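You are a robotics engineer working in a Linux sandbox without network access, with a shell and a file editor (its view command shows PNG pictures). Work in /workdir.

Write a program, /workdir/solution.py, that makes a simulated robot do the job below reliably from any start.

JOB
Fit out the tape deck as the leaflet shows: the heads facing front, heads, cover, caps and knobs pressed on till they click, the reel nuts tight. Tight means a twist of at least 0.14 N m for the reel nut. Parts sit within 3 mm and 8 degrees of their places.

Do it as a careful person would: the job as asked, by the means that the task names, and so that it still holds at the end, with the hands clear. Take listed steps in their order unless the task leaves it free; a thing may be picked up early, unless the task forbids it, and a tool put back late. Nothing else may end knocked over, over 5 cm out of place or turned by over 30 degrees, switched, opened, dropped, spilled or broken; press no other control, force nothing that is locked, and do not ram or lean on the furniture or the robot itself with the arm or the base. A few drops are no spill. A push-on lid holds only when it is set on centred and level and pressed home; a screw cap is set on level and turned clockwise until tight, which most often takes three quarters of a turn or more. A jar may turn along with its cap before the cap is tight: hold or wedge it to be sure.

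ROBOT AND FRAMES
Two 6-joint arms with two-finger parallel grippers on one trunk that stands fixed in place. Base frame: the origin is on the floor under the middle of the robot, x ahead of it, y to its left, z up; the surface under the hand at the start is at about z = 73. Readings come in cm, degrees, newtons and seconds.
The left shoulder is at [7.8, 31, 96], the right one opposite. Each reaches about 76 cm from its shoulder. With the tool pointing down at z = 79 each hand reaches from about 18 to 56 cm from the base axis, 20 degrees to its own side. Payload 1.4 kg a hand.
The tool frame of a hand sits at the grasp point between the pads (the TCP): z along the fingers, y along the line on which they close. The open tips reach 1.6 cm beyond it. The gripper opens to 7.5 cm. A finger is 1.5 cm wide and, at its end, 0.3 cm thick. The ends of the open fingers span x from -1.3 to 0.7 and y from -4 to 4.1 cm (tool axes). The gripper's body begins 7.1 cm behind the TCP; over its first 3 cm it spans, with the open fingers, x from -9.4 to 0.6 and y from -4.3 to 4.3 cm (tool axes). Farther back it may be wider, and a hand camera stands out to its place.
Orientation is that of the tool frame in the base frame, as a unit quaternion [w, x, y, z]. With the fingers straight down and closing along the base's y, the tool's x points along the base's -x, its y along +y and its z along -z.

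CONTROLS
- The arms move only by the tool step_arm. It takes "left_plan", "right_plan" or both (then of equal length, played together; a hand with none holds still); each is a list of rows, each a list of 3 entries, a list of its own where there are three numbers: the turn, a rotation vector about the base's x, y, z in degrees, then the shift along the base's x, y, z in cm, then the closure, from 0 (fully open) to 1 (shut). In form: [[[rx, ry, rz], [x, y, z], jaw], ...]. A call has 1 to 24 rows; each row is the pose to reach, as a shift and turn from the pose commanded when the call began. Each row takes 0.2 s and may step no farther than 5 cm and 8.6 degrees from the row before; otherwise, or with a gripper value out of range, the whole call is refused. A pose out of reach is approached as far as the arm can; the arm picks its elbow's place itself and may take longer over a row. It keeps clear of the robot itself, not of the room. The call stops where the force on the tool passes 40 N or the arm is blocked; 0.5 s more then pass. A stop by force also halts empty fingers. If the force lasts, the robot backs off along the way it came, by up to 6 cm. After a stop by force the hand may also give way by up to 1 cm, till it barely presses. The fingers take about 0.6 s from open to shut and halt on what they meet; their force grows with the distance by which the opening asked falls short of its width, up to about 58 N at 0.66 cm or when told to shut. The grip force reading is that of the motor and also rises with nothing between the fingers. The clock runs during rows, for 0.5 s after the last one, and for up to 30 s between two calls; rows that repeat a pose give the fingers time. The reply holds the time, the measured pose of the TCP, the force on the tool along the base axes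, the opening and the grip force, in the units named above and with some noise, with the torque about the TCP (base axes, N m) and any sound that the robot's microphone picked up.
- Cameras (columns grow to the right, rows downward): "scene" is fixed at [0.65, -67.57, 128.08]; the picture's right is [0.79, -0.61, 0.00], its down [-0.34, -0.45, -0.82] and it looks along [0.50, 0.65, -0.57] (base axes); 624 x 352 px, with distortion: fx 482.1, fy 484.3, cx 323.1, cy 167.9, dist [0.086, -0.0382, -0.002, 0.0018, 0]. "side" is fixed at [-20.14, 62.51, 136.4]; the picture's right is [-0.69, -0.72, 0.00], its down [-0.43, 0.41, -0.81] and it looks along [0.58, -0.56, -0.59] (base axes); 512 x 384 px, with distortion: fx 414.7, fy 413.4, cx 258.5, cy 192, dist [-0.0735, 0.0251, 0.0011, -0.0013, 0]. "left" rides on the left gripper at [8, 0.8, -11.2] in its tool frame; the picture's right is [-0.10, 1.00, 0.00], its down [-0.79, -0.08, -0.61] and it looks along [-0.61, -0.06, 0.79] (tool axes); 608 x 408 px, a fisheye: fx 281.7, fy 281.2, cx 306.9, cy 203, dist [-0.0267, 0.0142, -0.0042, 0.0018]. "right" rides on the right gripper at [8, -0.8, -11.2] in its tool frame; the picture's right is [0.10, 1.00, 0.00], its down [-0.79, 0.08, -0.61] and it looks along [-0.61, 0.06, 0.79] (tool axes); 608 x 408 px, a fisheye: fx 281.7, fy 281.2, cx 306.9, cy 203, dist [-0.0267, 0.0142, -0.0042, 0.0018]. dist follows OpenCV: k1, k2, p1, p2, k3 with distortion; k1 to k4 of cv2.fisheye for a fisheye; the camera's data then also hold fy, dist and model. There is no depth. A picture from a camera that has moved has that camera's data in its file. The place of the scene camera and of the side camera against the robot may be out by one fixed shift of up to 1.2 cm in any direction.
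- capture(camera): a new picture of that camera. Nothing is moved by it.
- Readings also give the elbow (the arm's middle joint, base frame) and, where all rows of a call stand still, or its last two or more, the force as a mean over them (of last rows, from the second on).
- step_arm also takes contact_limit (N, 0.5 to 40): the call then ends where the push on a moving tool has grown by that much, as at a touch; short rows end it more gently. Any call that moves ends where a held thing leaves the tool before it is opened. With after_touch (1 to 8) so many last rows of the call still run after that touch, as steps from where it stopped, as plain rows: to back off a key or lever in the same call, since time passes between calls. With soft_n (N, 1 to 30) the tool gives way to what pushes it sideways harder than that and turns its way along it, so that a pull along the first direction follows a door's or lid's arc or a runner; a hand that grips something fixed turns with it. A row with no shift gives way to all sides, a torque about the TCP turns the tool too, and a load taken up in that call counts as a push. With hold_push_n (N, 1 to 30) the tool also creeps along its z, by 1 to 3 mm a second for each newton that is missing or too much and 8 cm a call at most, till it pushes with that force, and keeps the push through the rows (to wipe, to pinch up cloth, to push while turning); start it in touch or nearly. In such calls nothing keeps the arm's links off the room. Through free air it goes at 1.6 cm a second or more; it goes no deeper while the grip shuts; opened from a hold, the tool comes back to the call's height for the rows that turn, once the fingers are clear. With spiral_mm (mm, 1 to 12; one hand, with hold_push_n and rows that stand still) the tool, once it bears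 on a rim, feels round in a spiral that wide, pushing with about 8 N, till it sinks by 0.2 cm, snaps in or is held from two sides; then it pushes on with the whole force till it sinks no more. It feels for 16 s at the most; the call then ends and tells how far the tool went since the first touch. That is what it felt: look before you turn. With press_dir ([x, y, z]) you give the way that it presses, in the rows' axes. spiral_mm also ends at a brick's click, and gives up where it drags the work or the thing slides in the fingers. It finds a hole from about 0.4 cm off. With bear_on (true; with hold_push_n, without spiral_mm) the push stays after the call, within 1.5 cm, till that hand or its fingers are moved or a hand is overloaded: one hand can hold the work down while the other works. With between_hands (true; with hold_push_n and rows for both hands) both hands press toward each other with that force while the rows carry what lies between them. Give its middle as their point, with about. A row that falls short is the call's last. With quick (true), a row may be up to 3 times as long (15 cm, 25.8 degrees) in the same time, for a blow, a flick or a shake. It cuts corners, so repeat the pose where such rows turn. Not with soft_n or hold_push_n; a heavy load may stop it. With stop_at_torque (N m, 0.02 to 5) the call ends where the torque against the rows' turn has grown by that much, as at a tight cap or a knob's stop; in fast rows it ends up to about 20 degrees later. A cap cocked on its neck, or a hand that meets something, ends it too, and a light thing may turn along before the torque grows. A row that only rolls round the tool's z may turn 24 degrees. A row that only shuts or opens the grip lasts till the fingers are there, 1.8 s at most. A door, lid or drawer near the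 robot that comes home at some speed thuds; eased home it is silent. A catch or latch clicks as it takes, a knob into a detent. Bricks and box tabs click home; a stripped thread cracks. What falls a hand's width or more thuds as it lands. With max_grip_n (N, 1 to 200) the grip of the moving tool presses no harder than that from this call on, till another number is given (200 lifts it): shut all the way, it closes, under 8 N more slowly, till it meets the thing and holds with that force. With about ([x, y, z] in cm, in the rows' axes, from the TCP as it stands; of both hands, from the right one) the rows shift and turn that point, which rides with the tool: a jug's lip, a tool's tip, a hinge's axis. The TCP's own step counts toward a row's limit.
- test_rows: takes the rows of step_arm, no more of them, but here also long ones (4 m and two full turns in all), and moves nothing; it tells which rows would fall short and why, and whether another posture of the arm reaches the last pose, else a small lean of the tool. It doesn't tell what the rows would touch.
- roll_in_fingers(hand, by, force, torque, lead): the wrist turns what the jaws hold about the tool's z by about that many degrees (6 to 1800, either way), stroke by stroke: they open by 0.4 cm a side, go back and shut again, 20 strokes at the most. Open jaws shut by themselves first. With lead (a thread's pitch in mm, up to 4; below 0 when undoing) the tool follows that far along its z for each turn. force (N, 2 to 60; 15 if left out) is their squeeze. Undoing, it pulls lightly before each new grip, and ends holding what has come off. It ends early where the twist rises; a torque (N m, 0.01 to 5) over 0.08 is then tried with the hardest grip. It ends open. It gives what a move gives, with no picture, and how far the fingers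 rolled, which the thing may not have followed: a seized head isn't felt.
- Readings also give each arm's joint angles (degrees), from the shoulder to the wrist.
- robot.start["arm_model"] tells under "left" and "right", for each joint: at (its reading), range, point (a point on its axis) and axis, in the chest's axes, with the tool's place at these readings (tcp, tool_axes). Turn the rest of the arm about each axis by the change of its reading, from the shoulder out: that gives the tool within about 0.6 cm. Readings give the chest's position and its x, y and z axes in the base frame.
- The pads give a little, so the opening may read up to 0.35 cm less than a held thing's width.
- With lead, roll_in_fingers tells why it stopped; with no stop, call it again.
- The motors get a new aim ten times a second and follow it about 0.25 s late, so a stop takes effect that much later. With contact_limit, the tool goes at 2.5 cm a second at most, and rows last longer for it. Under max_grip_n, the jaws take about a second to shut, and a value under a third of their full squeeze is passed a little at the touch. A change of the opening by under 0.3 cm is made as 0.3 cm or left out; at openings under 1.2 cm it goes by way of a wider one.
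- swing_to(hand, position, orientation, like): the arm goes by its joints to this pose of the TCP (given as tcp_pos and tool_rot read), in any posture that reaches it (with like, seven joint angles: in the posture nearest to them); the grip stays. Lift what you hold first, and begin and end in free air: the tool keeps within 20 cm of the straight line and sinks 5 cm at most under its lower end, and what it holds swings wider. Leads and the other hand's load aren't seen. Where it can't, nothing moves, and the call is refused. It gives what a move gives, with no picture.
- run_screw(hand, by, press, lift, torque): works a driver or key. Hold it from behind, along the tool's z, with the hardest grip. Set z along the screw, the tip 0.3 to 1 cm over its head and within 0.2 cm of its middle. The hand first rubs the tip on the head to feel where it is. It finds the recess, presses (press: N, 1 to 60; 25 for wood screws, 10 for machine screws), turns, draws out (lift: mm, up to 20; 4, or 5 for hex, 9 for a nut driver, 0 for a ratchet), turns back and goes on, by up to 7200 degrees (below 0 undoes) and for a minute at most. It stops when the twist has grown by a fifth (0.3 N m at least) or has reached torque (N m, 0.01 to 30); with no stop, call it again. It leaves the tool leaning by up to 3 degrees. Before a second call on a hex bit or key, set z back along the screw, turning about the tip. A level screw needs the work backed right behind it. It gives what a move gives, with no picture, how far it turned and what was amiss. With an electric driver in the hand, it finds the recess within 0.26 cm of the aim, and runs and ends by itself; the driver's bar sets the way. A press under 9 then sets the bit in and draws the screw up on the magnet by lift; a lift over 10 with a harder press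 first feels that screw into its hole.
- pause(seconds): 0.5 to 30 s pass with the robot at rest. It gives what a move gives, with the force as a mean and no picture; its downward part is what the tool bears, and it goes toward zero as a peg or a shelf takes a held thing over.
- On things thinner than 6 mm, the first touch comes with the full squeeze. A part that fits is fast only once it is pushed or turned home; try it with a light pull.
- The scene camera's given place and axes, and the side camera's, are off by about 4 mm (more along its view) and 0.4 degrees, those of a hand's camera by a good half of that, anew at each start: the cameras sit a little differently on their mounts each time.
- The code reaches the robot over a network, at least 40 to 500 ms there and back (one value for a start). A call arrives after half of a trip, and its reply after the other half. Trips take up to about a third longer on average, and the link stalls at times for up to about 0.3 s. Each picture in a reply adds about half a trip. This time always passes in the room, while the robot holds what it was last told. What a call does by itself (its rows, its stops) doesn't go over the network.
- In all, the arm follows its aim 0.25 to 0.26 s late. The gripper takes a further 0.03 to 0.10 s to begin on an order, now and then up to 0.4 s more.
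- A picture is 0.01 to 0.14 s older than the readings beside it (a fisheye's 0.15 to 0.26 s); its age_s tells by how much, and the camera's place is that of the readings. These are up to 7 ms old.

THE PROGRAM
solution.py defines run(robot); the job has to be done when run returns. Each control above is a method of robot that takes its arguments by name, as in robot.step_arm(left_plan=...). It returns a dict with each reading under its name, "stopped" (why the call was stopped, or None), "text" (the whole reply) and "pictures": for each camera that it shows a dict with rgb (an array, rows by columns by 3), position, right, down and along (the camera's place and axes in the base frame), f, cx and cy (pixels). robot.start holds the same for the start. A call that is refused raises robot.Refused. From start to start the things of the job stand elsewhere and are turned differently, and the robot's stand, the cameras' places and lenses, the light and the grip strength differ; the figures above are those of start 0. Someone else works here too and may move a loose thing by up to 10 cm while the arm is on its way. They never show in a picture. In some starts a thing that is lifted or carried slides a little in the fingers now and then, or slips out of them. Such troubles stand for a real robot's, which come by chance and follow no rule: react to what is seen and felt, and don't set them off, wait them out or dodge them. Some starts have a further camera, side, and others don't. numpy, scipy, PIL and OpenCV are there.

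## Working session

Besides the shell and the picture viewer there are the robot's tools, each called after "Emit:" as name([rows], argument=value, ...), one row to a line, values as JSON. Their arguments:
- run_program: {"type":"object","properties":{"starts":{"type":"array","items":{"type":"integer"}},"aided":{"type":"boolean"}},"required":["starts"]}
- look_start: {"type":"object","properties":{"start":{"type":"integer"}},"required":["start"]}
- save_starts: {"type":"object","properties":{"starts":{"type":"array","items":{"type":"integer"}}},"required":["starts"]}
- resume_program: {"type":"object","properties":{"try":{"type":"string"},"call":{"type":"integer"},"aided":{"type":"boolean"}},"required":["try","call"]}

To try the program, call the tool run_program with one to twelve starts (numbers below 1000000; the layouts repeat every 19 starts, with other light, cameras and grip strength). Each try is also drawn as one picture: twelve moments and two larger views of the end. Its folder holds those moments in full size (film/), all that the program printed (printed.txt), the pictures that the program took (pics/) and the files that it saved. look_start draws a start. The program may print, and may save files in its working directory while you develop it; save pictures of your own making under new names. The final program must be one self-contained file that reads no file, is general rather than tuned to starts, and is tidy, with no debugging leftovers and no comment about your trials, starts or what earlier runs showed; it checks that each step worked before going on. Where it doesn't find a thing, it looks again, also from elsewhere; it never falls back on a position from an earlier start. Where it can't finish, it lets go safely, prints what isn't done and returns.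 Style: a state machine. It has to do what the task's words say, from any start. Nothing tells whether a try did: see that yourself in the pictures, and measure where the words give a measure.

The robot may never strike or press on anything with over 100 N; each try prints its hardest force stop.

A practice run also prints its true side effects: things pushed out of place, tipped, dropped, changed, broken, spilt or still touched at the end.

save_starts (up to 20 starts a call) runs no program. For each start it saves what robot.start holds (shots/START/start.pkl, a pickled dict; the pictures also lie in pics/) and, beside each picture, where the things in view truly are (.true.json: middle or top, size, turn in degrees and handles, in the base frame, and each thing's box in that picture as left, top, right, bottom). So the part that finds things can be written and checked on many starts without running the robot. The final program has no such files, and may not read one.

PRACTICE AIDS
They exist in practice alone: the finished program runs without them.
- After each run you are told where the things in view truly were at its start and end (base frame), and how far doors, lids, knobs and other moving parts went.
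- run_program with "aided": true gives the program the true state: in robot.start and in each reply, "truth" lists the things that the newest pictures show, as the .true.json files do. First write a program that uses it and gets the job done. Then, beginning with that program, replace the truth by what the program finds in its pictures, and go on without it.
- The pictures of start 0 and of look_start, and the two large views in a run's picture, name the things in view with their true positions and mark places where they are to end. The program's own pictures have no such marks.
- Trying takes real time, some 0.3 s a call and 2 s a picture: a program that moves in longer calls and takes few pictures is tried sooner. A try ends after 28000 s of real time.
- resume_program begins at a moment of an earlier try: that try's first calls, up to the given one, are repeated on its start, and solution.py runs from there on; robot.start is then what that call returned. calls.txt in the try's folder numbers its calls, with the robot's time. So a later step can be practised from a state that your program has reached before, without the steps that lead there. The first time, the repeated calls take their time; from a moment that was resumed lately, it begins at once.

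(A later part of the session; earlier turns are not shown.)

```bash
cd /workdir; cat src/h_finding.py
```

```text
# ---------------------------------------------------------------------------------------------- finding the parts

LEANING = unit(np.array([0.53, 0, -1]))  # what points down of a round part that stands on the mat's edge


def floor_heights(points, deck):
    on_deck = (abs(apply(inverse(deck.pose), points)[..., :2]) < DECK.high[:2]).all(-1)
    return np.where(on_deck, PLATE_Z, np.where((abs(points[..., :2]) < MAT_OUTER).all(-1), 0.0, TABLE_Z))


def balance(view, things):
    """Notes in a view what colour the mat has in it, as mat, table and deck show it."""
    points = grid(spread(-48, 48, 2.5), spread(-18, 21, 2.5), (0,)).reshape(-1, 3)
    points[:, 2] = floor_heights(points, things[0])
    points = points[view.shows(points, things) & (length(points - view.eye) < 45)]
    view.white = np.zeros(3)
    if len(points):
        view.white = np.median(view.tints(points) - [FLOOR_TINTS[z] for z in points[:, 2]], axis=0)


def likeness(tints, colour):
    return np.exp(-0.5 * np.sum(((tints - colour[..., :3]) / colour[..., 3:]) ** 2, axis=-1))


def colour_support(kind, at, views, things):
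    """How well the colours in the views are those of a part at this pose (0 to 1)."""
    total, count = 0.0, 3
    for view in views:
        spots = kind.spots[~kind.shape.hides(apply(inverse(at), view.eye), kind.spots[:, :3], -0.03)]
        points = apply(at, spots[:, :3])
        shown = view.shows(points, things)
        total, count = total + likeness(view.tints(points), spots[:, 3:])[shown].sum(), count + shown.sum()
    return total / count


def sight(kind, at, views, things):
    """How surely the views show a part at this pose, by its edges and its colours."""
    edges, colours = max(0.0, support(kind.shape, at, views, things)[0]), colour_support(kind, at, views, things)
    return edges + math.sqrt(edges * colours)


def resting(shape, underside, place, floor, direction=0.0):
    """The pose of a shape that lies on a floor with its middle over a place."""
    axes = turn(EZ, direction) @ (turn(EX, 180) if underside[2] == 1 else align(underside, -EZ))
    return pose((*(place - axes @ shape.centre)[:2], floor - (shape.skin @ axes[2]).min()), axes)


def likely_poses(kind, place, deck):
    """The poses in which a part may lie about a place, in groups, the likeliest group first."""
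    def poses(underside, floor):
        directions = (0,) if kind.round and abs(underside[2]) == 1 else np.arange(0, 360, min(20, 40 / kind.shape.radius))
        return [resting(kind.shape, underside, place, floor, d) for d in directions]

    floors = np.unique(floor_heights(place + circle(0.8, 0, 1)[:, :3], deck))
    if kind.stand:
        yield poses(-EZ, kind.stand_height + kind.shape.low[2])
    for underside in kind.undersides:
        group = [at for floor in floors for at in poses(underside, floor)]
        if kind.round and underside[2] == -1 and abs(max(abs(place[:2]) - MAT_OUTER)) < 2:
            group += [resting(kind.shape, LEANING, place, TABLE_Z, d) for d in range(0, 360, 90)]
        yield group


def search(kind, poses, views, things, reach):
    """The best fit of a part's shape near any of some poses, as its sight and its pose."""
    shifts = grid(*[spread(-reach, reach, max(0.15, reach / 12))] * 2, (0,)).reshape(-1, 3)
    rough = []
    for at in poses:
        scores = support(kind.shape, at, views[:2], things, shifts, 1.0)
        at = pose(shifts[np.argmax(scores)]) @ at
        rough.append((scores.max() + 0.3 * colour_support(kind, at, views[:2], things), at))
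    fits = [refine(kind.shape, at, views, freedom_of([0.3 * EX, 0.3 * EY], [8 * EZ]), things)
            for _, at in sorted(rough, key=first, reverse=True)[:2 if kind.round else 4]]
    return max(((sight(kind, at, views, things), at) for at in fits), key=first)


def best_views(place, radius, views, things):
    """The three views that show the most of a place."""
    points = place + np.vstack([circle(radius, z, radius / 2)[:, :3] for z in (-0.5, 0.3)])
    merits = [(view.shows(points, things).mean() ** 2 / length(place - view.eye), view) for view in views]
    return [view for merit, view in sorted(merits, key=first, reverse=True)[:3] if merit > 0.005]


def fit_at(kind, place, views, things, ways=9):
    """The best fit of a part about a place, in any of the so many likeliest ways to lie."""
    views = best_views(place, kind.shape.high[0], views, things)
    around = place + circle(kind.shape.radius + 1.5, 0, 1.0)[:, :3]
    near = [t for t in things if any(view.blockers(around, [t]) for view in views)]
    best = 0.0, None
    for count, poses in zip(range(ways), likely_poses(kind, place, things[0])):
        if not views or best[0] > kind.plain + 0.15:
            break
        score, at = search(kind, poses, views, near, 0.6 + 0.4 * kind.shape.radius)
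        best = max(best, (score - 0.04 * (count > 0), at), key=first)
    if best[0] > 0.5:
        at = refine(kind.shape, best[1], views, freedom_of(np.diag([0.3, 0.3, 0.15]), np.diag([5, 5, 5])), near)
        best = max(best, (sight(kind, at, views, near) - 0.06, at), key=first)
    return best


def overlap(a, b):
    """How deep two things reach into each other."""
    if length(a.centre - b.centre) > a.shape.radius + b.shape.radius:
        return 0.0
    return max(-p.distances(apply(q.pose, np.vstack([q.shape.skin, q.shape.centre]))).min() for p, q in ((a, b), (b, a)))


class Survey:
    """Views of the table, laid onto level grids at the heights where parts show their colours."""

    STEP, HEIGHTS = 0.3, (1.2, 2.4, 4.2)

    def __init__(self, views, things):
        self.views, self.things, self.layers = views, [], []
        places = grid(np.arange(*TABLE_X, self.STEP), np.arange(TABLE_Y[0], 22, self.STEP), (0,))[:, :, 0]
        self.size, places = places.shape[:2], places.reshape(-1, 3)
        for height in self.HEIGHTS:
            points = places + np.outer(floor_heights(places, things[0]) + height, EZ)
            for view in views:
                cells = np.nonzero(length(points - view.eye) < 42)[0]
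                cells = cells[view.shows(points[cells], margin=0.3)]
                self.layers.append((height, view, cells, points[cells], view.tints(points[cells]), length(points[cells] - view.eye) ** -2))
        self.places, self.floors = places, floor_heights(places, things[0])
        for thing in things:
            self.add(thing)

    def add(self, thing):
        """Takes a thing as known: what it covers in the views tells nothing about others."""
        self.things.append(thing)
        for _, view, _, points, _, weights in self.layers:
            near = length(points - thing.centre) < thing.shape.radius + 6
            weights[near] *= ~thing.hides(view.eye, view.eye + (points[near] - view.eye) * (1 if thing.shape is DECK else 1.1), 0.05)

    def likely_places(self, kind):
        """The places that have most of a kind's colour, the best first."""
        size, places = kind.shape.high[:2].mean() / self.STEP, []
        for level in {min(self.HEIGHTS, key=lambda h: abs(z + 0.75 * kind.shape.high[2] - h)) for z in (0, kind.stand_height)}:
            colour, total = np.zeros(len(self.places)), np.full(len(self.places), 2e-4)
            for height, _, cells, _, tints, weights in self.layers:
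                if height == level:
                    colour[cells] += weights * np.max([likeness(tints, np.ravel(c)) for c in kind.colours], axis=0)
                    total[cells] += weights
            inner, outer = (cv2.GaussianBlur((colour / total).reshape(self.size), (0, 0), f * size) for f in (0.6, 1.6))
            blobs = inner - outer
            peaks = ((blobs == cv2.dilate(blobs, np.ones((9, 9)))) & (blobs > 0.03)).ravel()
            places += zip(blobs.ravel()[peaks], self.places[peaks] + np.outer(self.floors[peaks] + level, EZ))
        return [place for _, place in sorted(places, key=first, reverse=True)
                if all(t.distances(place[None])[0] > 0 for t in self.things)]

    def find(self, kind, count):
        """Up to so many more parts of a kind. Those that show plainly are known from now on, with their stands."""
        fits, places = [], self.likely_places(kind)[:45 if kind.round else 10]
        for ways in (1, 9):
            for place in places:
                plain = self.apart([fit for fit in fits if fit[0] > kind.plain])
                if len(plain) < count and all(part.distances(place[None])[0] > 1 for part in plain):
                    score, at = fit_at(kind, place, self.views, self.things, ways)
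                    fits.append((score, Thing(kind.name, kind.shape, at, kind, score), place))
            places = [place for _, _, place in sorted(fits, key=first, reverse=True)[:count + 2]] + places[:count + 1]
            places = list({tuple(place): place for place in places}.values())
        chosen = self.apart([fit for fit in fits if fit[0] > 0.5 * kind.plain])[:count]
        for part in chosen:
            for thing in filter(None, (part, stand_under(part))) if part.sight > kind.plain else ():
                self.add(thing)
        return chosen

    def apart(self, fits):
        """The parts of those fits that clash neither with a better one nor with a known thing, the best first."""
        parts = []
        for _, part, _ in sorted(fits, key=first, reverse=True):
            parts += [part] if all(overlap(part, other) < 0.3 for other in self.things + parts) else []
        return parts


def stand_under(part):
    """The holder or stand on which a part is, if it is on one."""
    kind = part.kind
    if kind.stand and part.pose[2, 2] > 0.95 and abs(part.pose[2, 3] - kind.stand_height) < 0.35:
        at = pose((*part.pose[:2, 3], 0), turn(EZ, heading(part.pose[:3, 0])))
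        return Thing('stand', kind.stand, at, HOLDERS if kind.stand is HOLDER else None)
    return None


def track(part, views, things, reach=1.0):
    """The pose near a part's known one that the views show, and its sight."""
    shape, (*_, upright) = part.shape, abs(part.pose[2, :3])
    shifts = grid(*[spread(-reach, reach, 0.1)] * 2, (0,)).reshape(-1, 3)
    scores = support(shape, part.pose, views, things, shifts, 1.0) - 0.04 * length(shifts)
    spins = [4 * EZ] * int(upright < 0.99 or not part.kind.round) + [3 * EX, 3 * EY] * int(abs(part.pose[2, :3]).max() < 0.995)
    at = refine(shape, pose(shifts[np.argmax(scores)]) @ part.pose, views, freedom_of(np.diag([0.2, 0.2, 0.06]), spins), things)
    return at, sight(part.kind, at, views, things)


def is_gone(part, view, things):
    """Whether a view shows a part's place well, but not the part."""
    others = [t for t in things if t is not part]
    if length(part.centre - view.eye) > 27 or view.shows(apply(part.pose, part.shape.skin[::3]), others, 0.4).mean() < 0.85:
        return False
    return sight(part.kind, part.pose, [view], others) < 0.3 and track(part, [view], others, 0.5)[1] < 0.42 * part.kind.plain


def tape_on(reel, views):
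    """How much of the ring of windows in a reel's flange shows the colour of tape."""
    ring = apply(reel.pose, np.vstack([circle(radius, 1.2, 0.3)[:, :3] for radius in (3.8, 4.2, 4.6)]))
    return np.mean(np.concatenate([likeness(view.tints(ring[view.shows(ring)]), np.ravel(TAPE)) for view in views] + [[0]]))
```

```bash
cd /workdir; cat src/i_planning.py
```

```text
# ---------------------------------------------------------------------------------------------- room to move

# The table and the mat are sunk a little here, since the fingers have to come near them.
ROOM = Thing('room', Shape(blocks=[(*TABLE_X, *TABLE_Y, -5, TABLE_Z - 0.3), (*MAT.blocks[0, :2].ravel(), -5, -0.3),
                                   (-60, -52.0, -4, 40, -5, 90), (-60, -50.5, -4, 4, -5, 90), (-30, 30, 20, 40, -5, 27)], step=50), np.eye(4))
TRUNK = Shape([(5.5, 78, 101, 6, y) for y in (-30, 30)], [(-9, 16, -42, 42, 78, 88)], step=50)  # in the base frame
BULK = Shape(blocks=[(-9.4, 10.2, -4.3, 4.3, -24, -6), (-6.4, 0.7, -4.6, 4.6, -6, 1.5)], step=50)  # of a hand, in its tool's frame
LOWEST_CORNERS = np.array([(0.7, 0, 1.55), (-0.45, 0, 1.55), (-9.4, 0, -6.6), (10.5, 0, -11.1)])


def balls(points, radius):
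    points = np.reshape(points, (-1, 3))
    return np.c_[points, np.full(len(points), radius)]


def finger_balls():
    """Small balls along the faces of a finger whose inner face is at y = 0."""
    parts = []
    for (a, b), step in zip(itertools.pairwise(np.array(FINGER)), (0.35, 0.7, 1.0)):
        for z, far, inner, outer in a + np.outer(spread(0, 1, step / (a[0] - b[0])), b - a):
            parts.append(balls(grid(spread(far, FINGER_NEAR, step), (inner, outer), (z,)), 0.25 * (step - 0.35)))
    return np.vstack(parts)


FINGER_BALLS = finger_balls()
PALM_BALLS = np.vstack([balls(grid(spread(-8.7, 0, 1.25), spread(-3.6, 3.6, 1.2), (-7.2, -8.4, -9.6)), 0.9),
                        balls(grid(spread(-2, 7.5, 1.0), (-0.6, 0.6), (-12.6,)), 1.0),
                        balls(grid((8.0, 9.5), (-1.3, 0, 1.3), (-12.1, -13.0)), 1.0), balls(grid((-4.4,), (0,), (-12, -14.5, -17)), 3.4)])


def arm_balls(arm, q, opening):
    """Balls that fill the hand and the forearm at some joint angles, as rows of a place in the world and a radius."""
    tool, points, _ = arm.calibration.frames(q)
    finger = FINGER_BALLS + (0, opening / 2, 0, 0)
    hand, wrist = np.vstack([finger, finger * (1, -1, 1, 1), PALM_BALLS]), apply(tool, (-4.4, 0, -16.6))
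    return np.vstack([np.c_[apply(tool, hand[:, :3]), hand[:, 3]], balls(wrist + 5.5 * unit(points[4] - wrist), 3.8),
                      balls(points[3], 4.5), balls(np.linspace(points[2], points[3], 6), 3.5)])


def clearance(filling, things, most=2.0):
    """The gap between a set of balls and the nearest of the things, up to a most."""
    for thing in things:
        near = filling[length(filling[:, :3] - thing.centre) < thing.shape.radius + filling[:, 3] + most]
        if len(near):
            most = min(most, (thing.distances(near[:, :3]) - near[:, 3]).min())
    return most


def obstacles(arm, *but):
    return [t for t in arm.bench.things + arm.bench.unseen if t not in but] + [ROOM, Thing('trunk', TRUNK, arm.calibration.base())]


def other_hand(arm, lift=0.0):
    return [Thing('hand', BULK, pose(lift * EZ) @ other.tool) for other in arm.bench.arms if other is not arm]


def strain(arm, tools):
    """How awkward each of an array of tool poses is for an arm; infinite where it can't take it."""
    q, room = arm.calibration.joints(tools)
    wrist = np.degrees(q[:, 4:] - arm.calibration.kinematics.limits[4:].mean(1)) / (75, 130)
    return np.where(room > 1.5, np.interp(room, (1.5, 4, 10), (2.5, 0.7, 0)) + 0.7 * length(wrist) ** 2, np.inf)


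def way_to(arm, tool, load=None):
    """Joint angles through which the arm gets to a tool pose clear of all things, as low as may be, or None.

    The load is what the hand holds, as a thing whose pose is given in the tool's frame.
    """
    things, opening = obstacles(arm) + other_hand(arm), max(arm.opening, (1 - arm.closure) * FULL_OPENING)
    kinematics = arm.calibration.kinematics

    def gap(q):
        carried = [balls(apply(arm.calibration.frames(q)[0] @ load.pose, load.shape.skin), 0)] if load else []
        return clearance(np.vstack([arm_balls(arm, q, opening), *carried]), things)

    def raised(q, height):
        at, points, axes = kinematics.forward(q)
        slope = cross(axes[1], at[:3, 3] - points[1])[2]
        return np.clip(q + np.eye(6)[1] * height / slope, *(kinematics.limits + (DEGREE, -DEGREE)).T)

    start, goal = kinematics.solve([arm.reading, arm.calibration.reading(tool)])[0]
    home = arm.calibration.joints(arm.calibration.base() @ pose((36, 22 * arm.hand_side, 103), hand_axes(0, 10)))[0][0]
    ways = [[]] + [[raised(start, a), raised(goal, b)] for a, b in ((4, 4), (9, 1), (1, 9), (9, 9), (15, 15))]
    ways += [[raised(start, height), home, raised(goal, height)] for height in (0, 6, 12)]
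    ends = [(kinematics.forward(q)[0], gap(q)) for q in (start, goal)]
    for way in ways:
        corners = [start, *way, goal]
        steps = [q for a, b in itertools.pairwise(corners) for q in np.linspace(a, b, 2 + int(abs(b - a).max() / (3.5 * DEGREE)))[1:]]
        if all(gap(q) > min([1.5] + [0.8 * free - 0.1 + 0.15 * length(difference(kinematics.forward(q)[0], at) * LEVERS) for at, free in ends])
               for q in steps):
            return corners[1:]
    return None


def easiest(arm, tools, costs, opening, gap, things):
    """Those of an array of tool poses that an arm can take with a gap to the things, the cheapest first."""
    costs = costs + strain(arm, tools)
    for k in np.argsort(costs)[:200]:
        if np.isfinite(costs[k]) and clearance(arm_balls(arm, arm.calibration.joints(tools[k])[0][0], opening), things) > gap:
            yield tools[k]


def viewpoint(arm, place, distance, unlike=(), screens=()):
    """A tool pose from which the arm's camera sees a place past some screens, and otherwise than from some eye points, or None."""
    tools, costs, eye = [], [], arm.calibration.mount[:3, 3]
    for swivel, tilt, lean in itertools.product(range(-80, 81, 20), range(-30, 41, 10), (-25, 0, 25)):
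        axes = hand_axes(heading(place - arm.foot) + swivel, tilt) @ turn(EX, lean)
        back = axes @ unit(np.array([0.33, 0, -1]))
        cost = ((angle_between(back, EZ) - 20) / 18) ** 2 + abs(lean) / 50
        cost += sum(4 * math.exp(-(angle_between(back, other - place) / 22) ** 2) for other in unlike)
        for farther in (0, 3, 6, 10, 15):
            tools.append(pose(place + (distance + farther) * back - axes @ eye, axes))
            costs.append(cost + 0.22 * farther)
    around = place + circle(0.9, 0, 1)[::3, :3]
    clear = easiest(arm, np.array(tools), costs, FULL_OPENING, 1.6, obstacles(arm) + (other_hand(arm) + other_hand(arm, 4.0)) * bool(screens))
    return next((tool for tool in clear if not any(t.hides(apply(tool, eye), around, 0.1).any() for t in screens)), None)


# ---------------------------------------------------------------------------------------------- planning grasps

PLAY = 0.8  # by how much the fingers open wider than a part, at the least
RISE = 3.5  # how far hand and part move away from a place before they travel
BITES = [((0.1, 0, 1.05), 0.0), ((0.35, 0, 1.25), 0.15), ((0.1, 0, 1.5), 0.5), ((0.0, 0, 1.8), 1.3)]  # a part's middle in the tool's frame, and its cost


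@dataclass
class Grasp:
    tool: np.ndarray  # in the part's frame
    width: float
    cost: float


def pinches(middle, closing, width, angles, cost=0.0):
    """Grasps that close along an axis through a point, from directions round that axis."""
    start = -EZ if closing[2] == 0 else EX
    axes = [turn(closing, angle) @ np.c_[cross(closing, start), closing, start] for angle in angles]
    return [Grasp(pose(middle - r @ bite, r), width, cost + extra) for r in axes for bite, extra in BITES]


@functools.cache
def grasps_of(kind):
    shape, all_round = kind.shape, range(0, 360, 10)
    if shape is REEL:
        return [Grasp(pose((-5.6, 0, 0.6), np.c_[side * EY, side * EZ, EX]), 1.2, 0.0) for side in (-1, 1)]
    if shape is HEAD:
        sides = [((0, 0, 0.95), EX, 1.96, 0.0), ((0, -0.2, 0.98), EY, 1.97, 0.4), ((0, 0, 0.655), EZ, 2.61, 1.0)]
        return [g for middle, axis, width, cost in sides for sign in (-1, 1) for g in pinches(middle, sign * axis, width, all_round, cost)]
    if shape is COVER:
        return [g for sign in (-1, 1) for g in pinches((0, 0, 2.1), sign * EY, 3.18, all_round)]
    radius = shape.high[0]
    ends = [z for r, z0, z1, _, _ in shape.drums if r > radius - 0.05 for z in (z0, z1)]
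    return pinches((0, 0, (min(ends) + max(ends)) / 2), EY, 2 * radius, all_round)


@dataclass
class Site:
    """A place where a part is or may be put, with the poses that are as good as one another there."""
    part: Thing
    rise: float = 0.0  # how far it has to go straight up to come free
    seat: 'Seat' = None
    tilts: tuple = (0,)  # of a reel
    drops: tuple = (0,)  # from how far above it may be let slide into place

    def __post_init__(self):
        kind, at = self.part.kind, self.part.pose
        spins = np.arange(0, 360, 5 if kind is REELS else 15) if kind.round else (0,)
        flips = (0, 180) if kind.reversible and not self.seat and kind is not REELS else (0,)
        choices = list(itertools.product(spins, flips, self.tilts, self.drops))
        self.poses = np.array([at @ pose(drop * EZ, turn(EZ, spin)) @ moved(np.eye(4), spin=flip * DEGREE * EX, about=kind.shape.centre)
                               @ moved(np.eye(4), spin=tilt * DEGREE * EY, about=(0, 0, 0.6) if self.seat else (-2.4, 0, 0))
                               for spin, flip, tilt, drop in choices])
        self.costs = np.array([(tilt / 9) ** 2 * (4 if self.seat else 1) + 0.5 * drop for _, _, tilt, drop in choices])
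        self.floor = at[2, 3] if at[2, 2] > 0.99 and self.rise else apply(at, kind.shape.skin)[:, 2].min()


@dataclass
class Stop:
    """How a hand stands at a site, and by which shifts it comes and goes there, empty and loaded."""
    site: Site
    pose: np.ndarray  # the part's
    tool: np.ndarray
    opening: float
    empty_way: list
    loaded_way: list
    cost: float


@dataclass
class Leg:
    """One carry of a part."""
    arm: Arm
    grasp: Grasp
    start: Stop
    end: Stop


def rough_costs(arm, site, grasps):
    """What each pose of a site (rows) with each grasp (columns) costs, but for the things around."""
    tools = site.poses[:, None] @ np.array([g.tool for g in grasps])
    costs, tools = np.full(tools.shape[:2], np.inf), tools.reshape(-1, 4, 4)
    if site.part.kind is REELS:
        extra = np.zeros(len(tools))
    else:
        heights = (tools[:, 2, :3] @ LOWEST_CORNERS.T + tools[:, 2, 3:]) - site.floor
        tilts = np.degrees(np.arctan2(-tools[:, 2, 0], -tools[:, 2, 2]))
        extra = np.interp(heights[:, :2].min(1), (0.15, 0.35), (0.8, 0)) + 3 * abs(tools[:, 2, 1]) + ((tilts - 12) / 50) ** 2
        extra[(heights[:, :2].min(1) < 0.15) | (heights.min(1) < (-2.5 if site.seat else 0)) | (abs(tools[:, 2, 1]) > 0.2)] = np.inf
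    fit = np.isfinite(extra)
    if fit.any():
        costs.ravel()[fit] = extra[fit] + np.maximum(strain(arm, tools[fit]), 0.6 * strain(arm, pose(max(RISE, site.rise + 1) * EZ) @ tools[fit]))
    return costs + site.costs[:, None]


def tightness(gap):
    return np.interp(gap, (-0.2, 0.1, 0.3, 0.6), (7, 2, 0.6, 0), left=np.inf)


def stop_at(arm, site, at, grasp, part):
    """Works out the room that a hand has at a site where it holds the part at a pose, and its ways there."""
    tool, things = at @ grasp.tool, obstacles(arm, part)
    q, own = arm.calibration.joints(tool)[0][0], Thing(part.name, part.shape, at)
    empty, loaded = arm_balls(arm, q, grasp.width + PLAY), np.vstack([arm_balls(arm, q, grasp.width), balls(apply(at, part.shape.skin), 0)])
    gap = clearance(empty, things)
    if gap < -0.2:
        return Stop(site, at, tool, 0, [], [], np.inf)
    things = [t for t in things if clearance(loaded, [t], 9) < 9]

    def best(ways, filling, own):
        rated = []
        for way in ways:
            shifts = [s for a, b in itertools.pairwise([0 * EZ, *way]) for s in np.linspace(a, b, 4)[1:] if length(s) > 0.9]
            gaps = [min(clearance(filling + (*s, 0), things, 0.6), clearance(filling + (*s, 0), own, 0.4) + 0.25) for s in shifts]
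            cost = tightness(min(gaps)) + 0.3 * bool(rated)
            rated.append((cost, way))
            if cost < 0.7:
                break
        return min(rated, key=first)

    slants = [[RISE * (EZ + 0.4 * side)] for side in (0 * EX, EX, -EX, -EY, EY)]
    back = unit(tool[:3, 2] * (-1, -1, 0))
    empty_ways = [[3 * back, 3 * back + RISE * EZ], [3 * back + EZ]] if part.kind is REELS else [slants[0], [RISE * unit(EZ - 2 * tool[:3, 2])], *slants[1:]]
    empty_cost, empty_way = best(empty_ways, empty, [own] * (part.kind is not REELS))
    if site.rise:
        loaded_cost, loaded_way = 0, [max(RISE * (site.seat is None), site.rise + 1) * EZ]
    else:
        loaded_cost, loaded_way = best(slants, loaded, [])
    wider = max(more for more in (0, 0.4, 0.8) if clearance(arm_balls(arm, q, grasp.width + PLAY + more), things) > min(gap, 0.5) - 0.01)
    opening = grasp.width + PLAY + wider + 1.2 * (part.kind is REELS and not site.seat)
    return Stop(site, at, tool, min(opening, FULL_OPENING), empty_way, loaded_way, max(tightness(gap), empty_cost, loaded_cost) + 0.3 * (0.8 - wider))


def route(arms, part, sites, shunned):
    """The cheapest carries from the first site to the second, by way of any of the others, and their cost.

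    Tool poses like the shunned ones, which have failed before, cost more.
    """
    grasps, stops = grasps_of(part.kind), {}
    costs = [np.array([rough_costs(arm, site, grasps) + 0.25 for arm in arms]) for site in sites]
    for site, cost in zip(sites[:2], costs):
        tools = site.poses[:, None] @ np.array([g.tool for g in grasps])
        for tool in shunned:
            cost += 1.5 * np.exp(-np.sum((tools - tool)[..., :3, :] ** 2 * (4, 4, 4, 0.1), axis=(2, 3)))
    least, own = np.array([c.min(1) for c in costs]), np.array([g.cost for g in grasps]) + 2.5
    for _ in range(500):
        to_go = np.where(np.arange(len(sites)) == 1, 0, np.inf)
        for _ in range(3 if len(sites) > 2 else 1):
            arrivals = least + to_go[:, None, None]
            departures = least + arrivals.min(0) + own
            to_go = np.minimum(to_go, departures.min((1, 2)))
        if not np.isfinite(to_go[0]):
            break
        keys, here = [], 0
        while here != 1 and len(keys) < 8:
            a, g = np.unravel_index(np.argmin(departures[here]), least.shape[1:])
            there = np.argmin(arrivals[:, a, g])
            keys, here = keys + [(s, a, np.argmin(costs[s][a, :, g]), g) for s in (here, there)], there
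        if here == 1 and all(key in stops for key in keys):
            return [Leg(arms[k[1]], grasps[k[3]], stops[k], stops[end]) for k, end in zip(keys[::2], keys[1::2])], to_go[0]
        for s, a, v, g in set(keys) - set(stops):
            stop = stops[s, a, v, g] = stop_at(arms[a], sites[s], sites[s].poses[v], grasps[g], part)
            costs[s][a, v, g] += stop.cost - 0.25
            least[s, a, g] = costs[s][a, :, g].min()
    return None, np.inf


def free_sites(bench, part):
    """Sites on the mat and on the deck's plate where a part can be put down to be taken anew."""
    kind, size = part.kind, min(part.shape.high[:2])
    places = grid(spread(-40, 40, 1), spread(-12, 12, 1), (0,)).reshape(-1, 3)
    places[:, 2] = floor_heights(places, bench.deck)
    things = [t for t in bench.things if t is not part]
    rims = abs(abs(apply(inverse(bench.deck.pose), places)[:, :2]) - DECK.high[:2])
    free = np.min([t.distances(places + 1.3 * EZ) if t is not bench.deck else POSTS_ONLY.distances(apply(inverse(t.pose), places + 1.3 * EZ))
                   for t in things], axis=0)
    free = np.minimum(free, np.where(places[:, 2] > 0, rims.min(1) + 1.5, bench.deck.distances(places)))
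    spots = []
    for k in np.argsort(-free):
        if free[k] > size + 2 and len(spots) < 12 and all(length(places[k] - other) > 6 for other in spots):
            spots.append(places[k])
    undersides = {HEAD: (EX, -EX, EY), COVER: (-EZ, EY)}.get(part.shape, (-EZ,) + (EX,) * int(part.pose[2, 2] < -0.5 and not kind.reversible))
    sites = []
    for spot, underside in itertools.product(spots, undersides):
        for direction in (0,) if kind.round and underside[2] else range(0, 360, 30):
            lying = Thing(part.name, part.shape, resting(part.shape, underside, spot, spot[2], direction), kind)
            skin = apply(lying.pose, part.shape.skin)
            if (floor_heights(skin, bench.deck) == spot[2]).all() and clearance(balls(skin + 1.5 * EZ, 0), things) > 1:
                sites.append(Site(lying))
    return sites


def site_of(part):
    """The site where a loose part is."""
    return Site(part, rise=1.0 * bool(stand_under(part)), tilts=(2, 5, 8, 11, 14) if part.kind is REELS else (0,))


def plan(bench, part, start, goal, shunned):
    """The carries that take a part from one site to another, or None."""
    legs, cost = route(bench.arms, part, [start, goal], shunned)
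    if cost > 7 and part.kind is not REELS:
        legs, cost = min((legs, cost), route(bench.arms, part, [start, goal, *free_sites(bench, part)], shunned), key=lambda found: found[1])
    note('plan', part.name, round(cost, 1), [(l.arm.side, l.grasp.width, describe(l.start), describe(l.end)) for l in legs or []])  # dev
    return legs


# ---------------------------------------------------------------------------------------------- the leaflet

@dataclass(eq=False)
class Seat:
    """Where a part belongs on the deck."""
    name: str
    kind: Kind
    place: tuple  # x, y and z in the deck's frame
    entry: float  # how far above that the part meets its post or slot
    clicks: bool = False
    done: bool = False

    def pose(self, bench):
        return bench.deck.pose @ pose(self.place)

    def site(self, bench):
        options = dict(tilts=(0, 2, 4), drops=(0.2, 0.7, 1.2)) if self.kind is REELS else {}
        return Site(Thing(self.name, self.kind.shape, self.pose(bench), self.kind), self.entry, self, **options)


def leaflet():
    """The steps in their order; within a step the order is free."""
    sides, roller_posts = ('left', 'right'), {'pinch': PINCH_POST, 'left guide': GUIDE_POSTS[0], 'right guide': GUIDE_POSTS[1]}
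    return [[Seat(kind.name, kind, (*slot, 0.8), 0.65, True) for kind, slot in zip(HEADS, SLOTS)],
            [Seat('capstan sleeve', SLEEVES, (*CAPSTAN, 0.4), 1.8)],
            [Seat(f'{name} roller', PINCH_ROLLERS if name == 'pinch' else GUIDE_ROLLERS, (*post, 0.3 if name == 'pinch' else 0.4), 2.8)
             for name, post in roller_posts.items()],
            [Seat(f'cap of the {name} roller', CAPS, (*post, 2.05), 1.15, True) for name, post in roller_posts.items()],
            [Seat('head cover', COVERS, (*SLOTS[1], 0), 1.8, True)],
            [Seat(f'knob {k + 1}', KNOBS, (*post, 0.4), 1.1, True) for k, post in enumerate(KNOB_POSTS)],
            [Seat(f'{side} reel table', REEL_TABLES, (*at, 0.3), 4.4) for side, at in zip(sides, SPINDLES)],
            [Seat(f'{name} reel', REELS, (*at, 1.9), 2.8) for name, at in zip(('full', 'empty'), SPINDLES)],
            [Seat(f'{side} reel nut', NUTS, (*at, 3.1), 1.6) for side, at in zip(sides, SPINDLES)]]
```

```bash
cd /workdir; sed -n 1,330p src/j_job.py
```

```text
# ---------------------------------------------------------------------------------------------- the job

CLUTTER = Thing('clutter', Shape(blocks=[(*TABLE_X, *TABLE_Y, 0, 4.5)], step=50), np.eye(4))
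SURVEY_PLACES = [(8, -17), (26, -11), (42, -11), (41, 5), (25, 6)]  # for the right half of the table
BEARING_POSES = [((34, 14, 103), -15, 5), ((38, 8, 104), -20, 5), ((31, 20, 100), -25, 5), ((42, 14, 102), -10, 0)]  # for the left arm
THREAD_START, PITCH = 0.78, 0.125  # of a reel nut, above its seat
TIGHTENING_TORQUE = 0.25  # N m
MOST_STATES, MOST_SETBACKS = 600, 9


class Trouble(Exception):
    """A step went wrong."""


class Slipped(Trouble):
    """The part has left the fingers."""


class State(enum.Enum):
    """Each state is a method of Job, which returns the next."""
    ORIENT = 'orient'
    FIND = 'find'
    CHOOSE = 'choose'
    PLAN = 'plan'
    PICK = 'pick'
    PUT_DOWN = 'put_down'
    ENTER = 'enter'
    PRESS = 'press'
    RELEASE = 'release'
    CHECK = 'check'
    PUSH_HOME = 'push_home'
    SPIN = 'spin'
    TIGHTEN = 'tighten'
    RECOVER = 'recover'
    FINISH = 'finish'
    DONE = 'done'


def is_low(arm, tool, place):
    """Whether the hand's own camera would see a place at too flat an angle to tell how far off it is."""
    return angle_between(apply(tool, arm.calibration.mount[:3, 3]) - place, EZ) > 69


class Job:
    def __init__(self, robot):
        self.robot, self.bench = robot, Bench()
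        self.bench.arms = [Arm(robot, side, self.bench) for side in ('left', 'right')]
        self.steps, self.seated = leaflet(), []
        self.hints, self.searches, self.full_reel = [], 0, None
        self.seat = self.part = self.leg = self.watcher = self.trouble = None
        self.grip = None  # the pose of the held part in the tool's frame
        self.shunned, self.setbacks, self.pushes = [], 0, 0

    def run(self):
        state = State.ORIENT
        for _ in range(MOST_STATES):
            note('==', state.name, self.seat and self.seat.name, 't', max(a.reply['time'] for a in self.bench.arms))  # dev
            if state is State.FINISH:
                break
            try:
                state = getattr(self, state.value)()
            except (Trouble, self.robot.Refused) as trouble:
                note('!! TROUBLE', repr(trouble))  # dev
                self.trouble, state = trouble, State.RECOVER
                self.setbacks += 1
                if self.setbacks > MOST_SETBACKS:
                    break
        self.finish()

    # ------------------------------------------------------------------------------------------ moving and looking

    @property
    def arm(self):
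        return self.leg.arm

    def loose(self, kind):
        return [p for p in self.bench.parts if p.kind is kind and p not in self.seated]

    def others(self):
        return [t for t in self.bench.things if t is not self.part]

    def held(self):
        return [] if self.grip is None else [Thing(self.part.name, self.part.shape, self.arm.tool @ self.grip)]

    def travel(self, arm, tool):
        """Takes an arm to a pose through free air, with the other one parked unless it holds the part."""
        for other in self.bench.arms:
            if other is not arm and not (self.grip is not None and other is self.arm):
                self.park(other)
        self.swing(arm, tool)

    def swing(self, arm, tool):
        loaded = self.grip is not None and arm is self.arm
        way = way_to(arm, tool, Thing('load', self.part.shape, self.grip) if loaded else None)
        if way is None:
            raise Trouble(f'the {arm.side} arm has no clear way')
        arm.parked = False
        arrived = arm.swing(way)
        note('   swing', arm.side, len(way), arrived, arm.reply['stopped'], apply(arm.tool, TIP) - apply(tool, TIP))  # dev
        if loaded:
            self.feel_grip()
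        if not arrived and arm.miss(tool, TIP) > 1.5:
            raise Trouble(f'the {arm.side} arm was stopped on its way')

    def park(self, arm):
        if not arm.parked:
            self.swing(arm, arm.calibration.base() @ pose((27, 38 * arm.hand_side, 97), hand_axes(0, 0)))
            arm.parked = True
        if arm is self.watcher:
            self.watcher = None

    def shift(self, arm, way, **options):
        tool = arm.tool
        return arm.move(*[pose(step) @ tool for step in way], **options)

    def view_of(self, place, distance, unlike=()):
        """A list with a view of a place by the nearer of the arms that can get one; empty if neither can."""
        for arm in sorted(self.bench.arms, key=lambda a: length(a.foot - place) + 8 * a.parked):
            tool = viewpoint(arm, place, distance, [view.eye for view in unlike])
            if tool is not None:
                arm.set_opening(FULL_OPENING)
                self.travel(arm, tool)
                return [arm.look()]
        return []

    def two_views(self, place, distance):
        views = self.view_of(place, distance)
        return views + self.view_of(place, distance, views)

    def feel_grip(self):
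        if self.arm.opening < self.leg.grasp.width - 0.7:
            raise Slipped(f'the {self.part.name} slipped out of the fingers')

    def lose(self, part, place):
        """Forgets where a part is, and notes where to look for it first."""
        stand = stand_under(part)
        self.bench.parts = [t for t in self.bench.parts if t is not part and not (stand and t.shape is stand.shape and overlap(t, stand) > 0.3)]
        self.hints.append(np.r_[np.clip(place[:2], (-44, -15), (44, 14)), floor_heights(place, self.bench.deck) + 1])

    # ------------------------------------------------------------------------------------------ finding

    def orient(self):
        """Each arm finds the deck, and so itself."""
        for arm in self.bench.arms:
            arm.calibration.restart(np.eye(4))
            arm.move(pose((27, 38 * arm.hand_side, 97), hand_axes(0, 0)))
            arm.parked = True
        for arm in self.bench.arms:
            for place, direction, tilt in BEARING_POSES:
                arm.calibration.restart(np.eye(4))
                arm.move(pose(np.multiply(place, (1, arm.hand_side, 1)), hand_axes(direction * arm.hand_side, tilt)))
                if arm.find_bearings():
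                    break
            else:
                print('The tape deck was not found.')
                return State.FINISH
            arm.look()
            if arm is self.bench.arms[0]:
                arm.move(arm.calibration.base() @ pose((27, 38 * arm.hand_side, 97), hand_axes(0, 0)))
            else:
                arm.parked = False
        return State.FIND

    def missing(self):
        return [kind for kind in KINDS if kind is not HOLDERS and sum(p.kind is kind for p in self.bench.parts) < kind.count]

    def find(self):
        """Looks for the parts that aren't known: where they were lost, then all over the table, then again from elsewhere."""
        self.bench.unseen, views, self.searches = [CLUTTER], [], self.searches + 1
        while self.hints:
            views += self.two_views(self.hints.pop(), 25)
        self.identify(views)
        for again in range(2):
            for side in (1, -1):
                if self.missing():
                    places = [np.array([side * x, y, 1.0]) for x, y in SURVEY_PLACES] + [np.array([side * 8, 0, 6.0])] * bool(self.leg)
                    views += [v for place in places for v in self.view_of(place, 24, views if again else ())]
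                    self.identify(views if self.leg or side < 0 else [])
        return State.CHOOSE

    def identify(self, views):
        """Finds the missing parts in some views, with a closer look at those that don't show plainly."""
        if not views:
            return
        survey = Survey(views, self.bench.things)
        found = [part for kind in self.missing() + [HOLDERS] for part in survey.find(kind, kind.count - sum(p.kind is kind for p in survey.things))]
        note('   found', [(p.name, p.centre.round(1).tolist(), round(p.sight, 2), round(angle_between(p.pose[:3, 2], EZ))) for p in found])  # dev
        self.bench.parts, self.bench.unseen = survey.things[1:], []
        for part in found:
            if part not in self.bench.parts:
                if part.kind is not HOLDERS:
                    close = self.two_views(part.centre, 17)
                    part.sight, part.pose = fit_at(part.kind, part.centre, close, self.bench.things)
                    views += close
                    note('   closer', part.name, part.sight, part.sight and (part.centre, angle_between(part.pose[:3, 2], EZ)))  # dev
                if part.sight > 0.75 * part.kind.plain and all(overlap(part, t) < 0.3 for t in self.bench.things):
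                    self.bench.parts += filter(None, (part, stand_under(part)))
        if len(self.loose(REELS)) == 2 and self.full_reel not in self.bench.parts:
            note('   tape', [(r.centre, tape_on(r, views)) for r in self.loose(REELS)])  # dev
            self.full_reel = max(self.loose(REELS), key=lambda reel: tape_on(reel, views))

    def choose(self):
        """Takes the next seat in the leaflet's order, and the part for it."""
        open_seats = next(filter(None, ([seat for seat in step if not seat.done] for step in self.steps)), None)
        if not open_seats:
            return State.FINISH
        # A head that has fallen over needs the hand to lie low beside its slot, so it goes in before its neighbours.
        seat = min(open_seats, key=lambda s: not (s.kind in HEADS and any(p.pose[2, 2] < 0.9 for p in self.loose(s.kind))))
        if seat is not self.seat:
            self.seat, self.shunned, self.setbacks, self.pushes = seat, [], 0, 0
        seats, parts = [s for s in open_seats if s.kind is seat.kind], self.loose(seat.kind)
        if len(parts) < len(seats):
            raise Trouble(f'the {seat.kind.name} was not found')
        order = min(itertools.permutations(parts), key=lambda o: sum(length(p.centre - s.pose(self.bench)[:3, 3]) ** 2 for p, s in zip(o, seats)))
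        self.part = self.full_reel if len(seats) == 2 and self.full_reel in parts else order[seats.index(seat)]
        return State.PLAN

    def plan(self):
        legs = plan(self.bench, self.part, site_of(self.part), self.seat.site(self.bench), self.shunned)
        if not legs:
            self.lose(self.part, self.part.centre)
            raise Trouble(f'no way was found to take the {self.part.name}')
        self.leg = legs[0]
        return State.PICK

    # ------------------------------------------------------------------------------------------ taking and putting down

    def confirm(self, views):
        """Updates the part's pose from views, and tells whether it and the parts around are still there."""
        at, seen = track(self.part, views, self.others())
        note('   track', at[:3, 3] - self.part.pose[:3, 3], np.degrees(difference(at, self.part.pose)[3:]), seen)  # dev
        gone = [p for p in self.bench.parts if p.kind not in (None, HOLDERS) and p not in self.seated and p is not self.part
                and self.searches < 8 and views and views[0].placed and is_gone(p, views[0], self.bench.things)]
        if seen < 0.5 * self.part.kind.plain:
            gone.append(self.part)
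        else:
            self.part.pose = at
        for part in gone:
            note('   GONE', part.name, part.centre)  # dev
            self.lose(part, part.centre)
        return not gone

    def pick(self):
        arm, part, stop, grasp = self.arm, self.part, self.leg.start, self.leg.grasp
        planned, above = part.pose, pose(stop.empty_way[-1]) @ stop.tool
        low = is_low(arm, above, part.centre) or part.kind is REELS
        if low and not self.confirm(self.view_of(part.centre, 20 + part.shape.radius)):
            return State.FIND
        arm.set_opening(stop.opening)
        self.travel(arm, part.pose @ inverse(planned) @ above)
        view = arm.look()
        if not low and not self.confirm([view]):
            return State.FIND
        motion = part.pose @ inverse(planned)
        if length(difference(part.pose, planned) * (1, 1, 1, 3, 3, 3)) > 0.5:
            return State.PLAN
        tool, at = motion @ stop.tool, motion @ stop.pose
        way = [pose(step) @ tool for step in [*stop.empty_way[-2::-1], 0.45 * stop.empty_way[0]]]
        arm.move(*way, pace=0.5)
        arm.settle(way[-1], 0.2, 1)
        arm.move(tool, pace=0.25)
        note('   down', apply(arm.tool, TIP) - apply(tool, TIP), arm.felt('ft_force'), arm.reply['stopped'])  # dev
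        if arm.miss(tool, TIP) < 0.6:
            arm.settle(tool, 0.15, 2)
        if arm.miss(tool, TIP) < 0.4:
            grip = inverse(arm.tool) @ at
            arm.open_to(0, max_grip_n=10 if part.kind is REELS else self.squeeze())
            note('   shut', arm.opening, grasp.width, apply(arm.tool, TIP) - apply(tool, TIP))  # dev
            if -0.45 < arm.opening - grasp.width < 0.2:
                return self.lift(grip)
        self.shunned.append(stop.tool)
        arm.open_to(stop.opening)
        self.shift(arm, stop.empty_way, pace=0.5)
        self.lose(part, part.centre)
        raise Trouble(f'the fingers did not get hold of the {part.name}')

    def squeeze(self):
        return 200 if self.part.shape in (HEAD, REEL) else 40 if self.seat.clicks else 25

    def lift(self, grip):
        """Takes the part up, with its pose in the fingers as they have centred and squared it."""
        arm, part, nominal = self.arm, self.part, inverse(self.leg.grasp.tool)
        grip = moved(grip, spin=rotation_vector(align(grip[:3, :3] @ self.leg.grasp.tool[:3, 1], EY)), about=apply(grip, part.shape.centre))
        self.grip = pose(EY * (apply(nominal, part.shape.centre) - apply(grip, part.shape.centre))) @ grip
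        self.bench.parts.remove(part)
        if part.kind is not REELS:
            self.fit_grip(arm.picture(), 0.15, 0.03)
        self.shift(arm, self.leg.start.loaded_way, pace=0.4, max_grip_n=self.squeeze())
        self.feel_grip()
        return State.ENTER if self.leg.end.site.seat else State.PUT_DOWN

    def fit_grip(self, view, level, upright, slide=0.0):
        """Fits the part's pose in the fingers to the hand's own view, given how far it may be off level, upright and sliding down."""
        shape, own, down = self.part.shape, view.in_hand(), unit(-view.tool[2, :3] * (1, 0, 1))
        ahead, things = cross(EY, down), [Thing(t.name, t.shape, inverse(view.tool) @ t.pose) for t in self.others()]
        shifts = grid(spread(-level, level, 0.05), spread(0, slide, 0.05)).reshape(-1, 2) @ (ahead, down)
        scores = support(shape, self.grip, [own], things, shifts, 0.7) - 0.05 * length(shifts)
        grip = pose(shifts[np.argmax(scores)] @ down * down) @ self.grip
        leaning = self.leg.start.pose[2, :3].max() < 0.995
        grip = refine(shape, pose(shifts[np.argmax(scores)]) @ self.grip, [own], freedom_of([level * ahead, upright * down, 0.02 * EY], [(3 if leaning else 1) * EY]),
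                      things, expected=grip)
        note('   grip', (grip[:3, 3] - self.grip[:3, 3]) @ np.array([ahead, EY, down]).T, np.degrees(difference(grip, self.grip)[4]), support(shape, grip, [own], things))  # dev
        self.grip = grip

    def holding_at(self, at):
        """The tool's pose that has the held part at a pose; with a reel, the hand keeps the axes that were planned."""
        tool = at @ inverse(self.grip)
        if self.part.kind is REELS or not np.isfinite(strain(self.arm, tool)[0]):
            axes = (at @ self.leg.grasp.tool)[:3, :3]
            return pose(apply(at, self.nose) - axes @ apply(self.grip, self.nose), axes)
        return tool

    def let_go(self, stop):
        arm = self.arm
        self.part.pose, self.grip = arm.tool @ self.grip, None
        self.bench.parts.append(self.part)
        arm.open_to(stop.opening)
        self.shift(arm, stop.empty_way, pace=0.4)

    def put_down(self, stop=None):
        """Sets the part down to take it anew."""
        arm, stop = self.arm, stop or self.leg.end
        self.travel(arm, self.holding_at(pose(stop.loaded_way[-1]) @ stop.pose))
        self.fit_grip(arm.look(self.held()), 0.04, 0.08, 1.0)
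        arm.move(self.holding_at(pose(0.3 * stop.loaded_way[0]) @ stop.pose), pace=0.5)
        arm.move(self.holding_at(pose(-0.12 * EZ) @ stop.pose), pace=0.2)
        self.feel_grip()
        self.let_go(stop)
```

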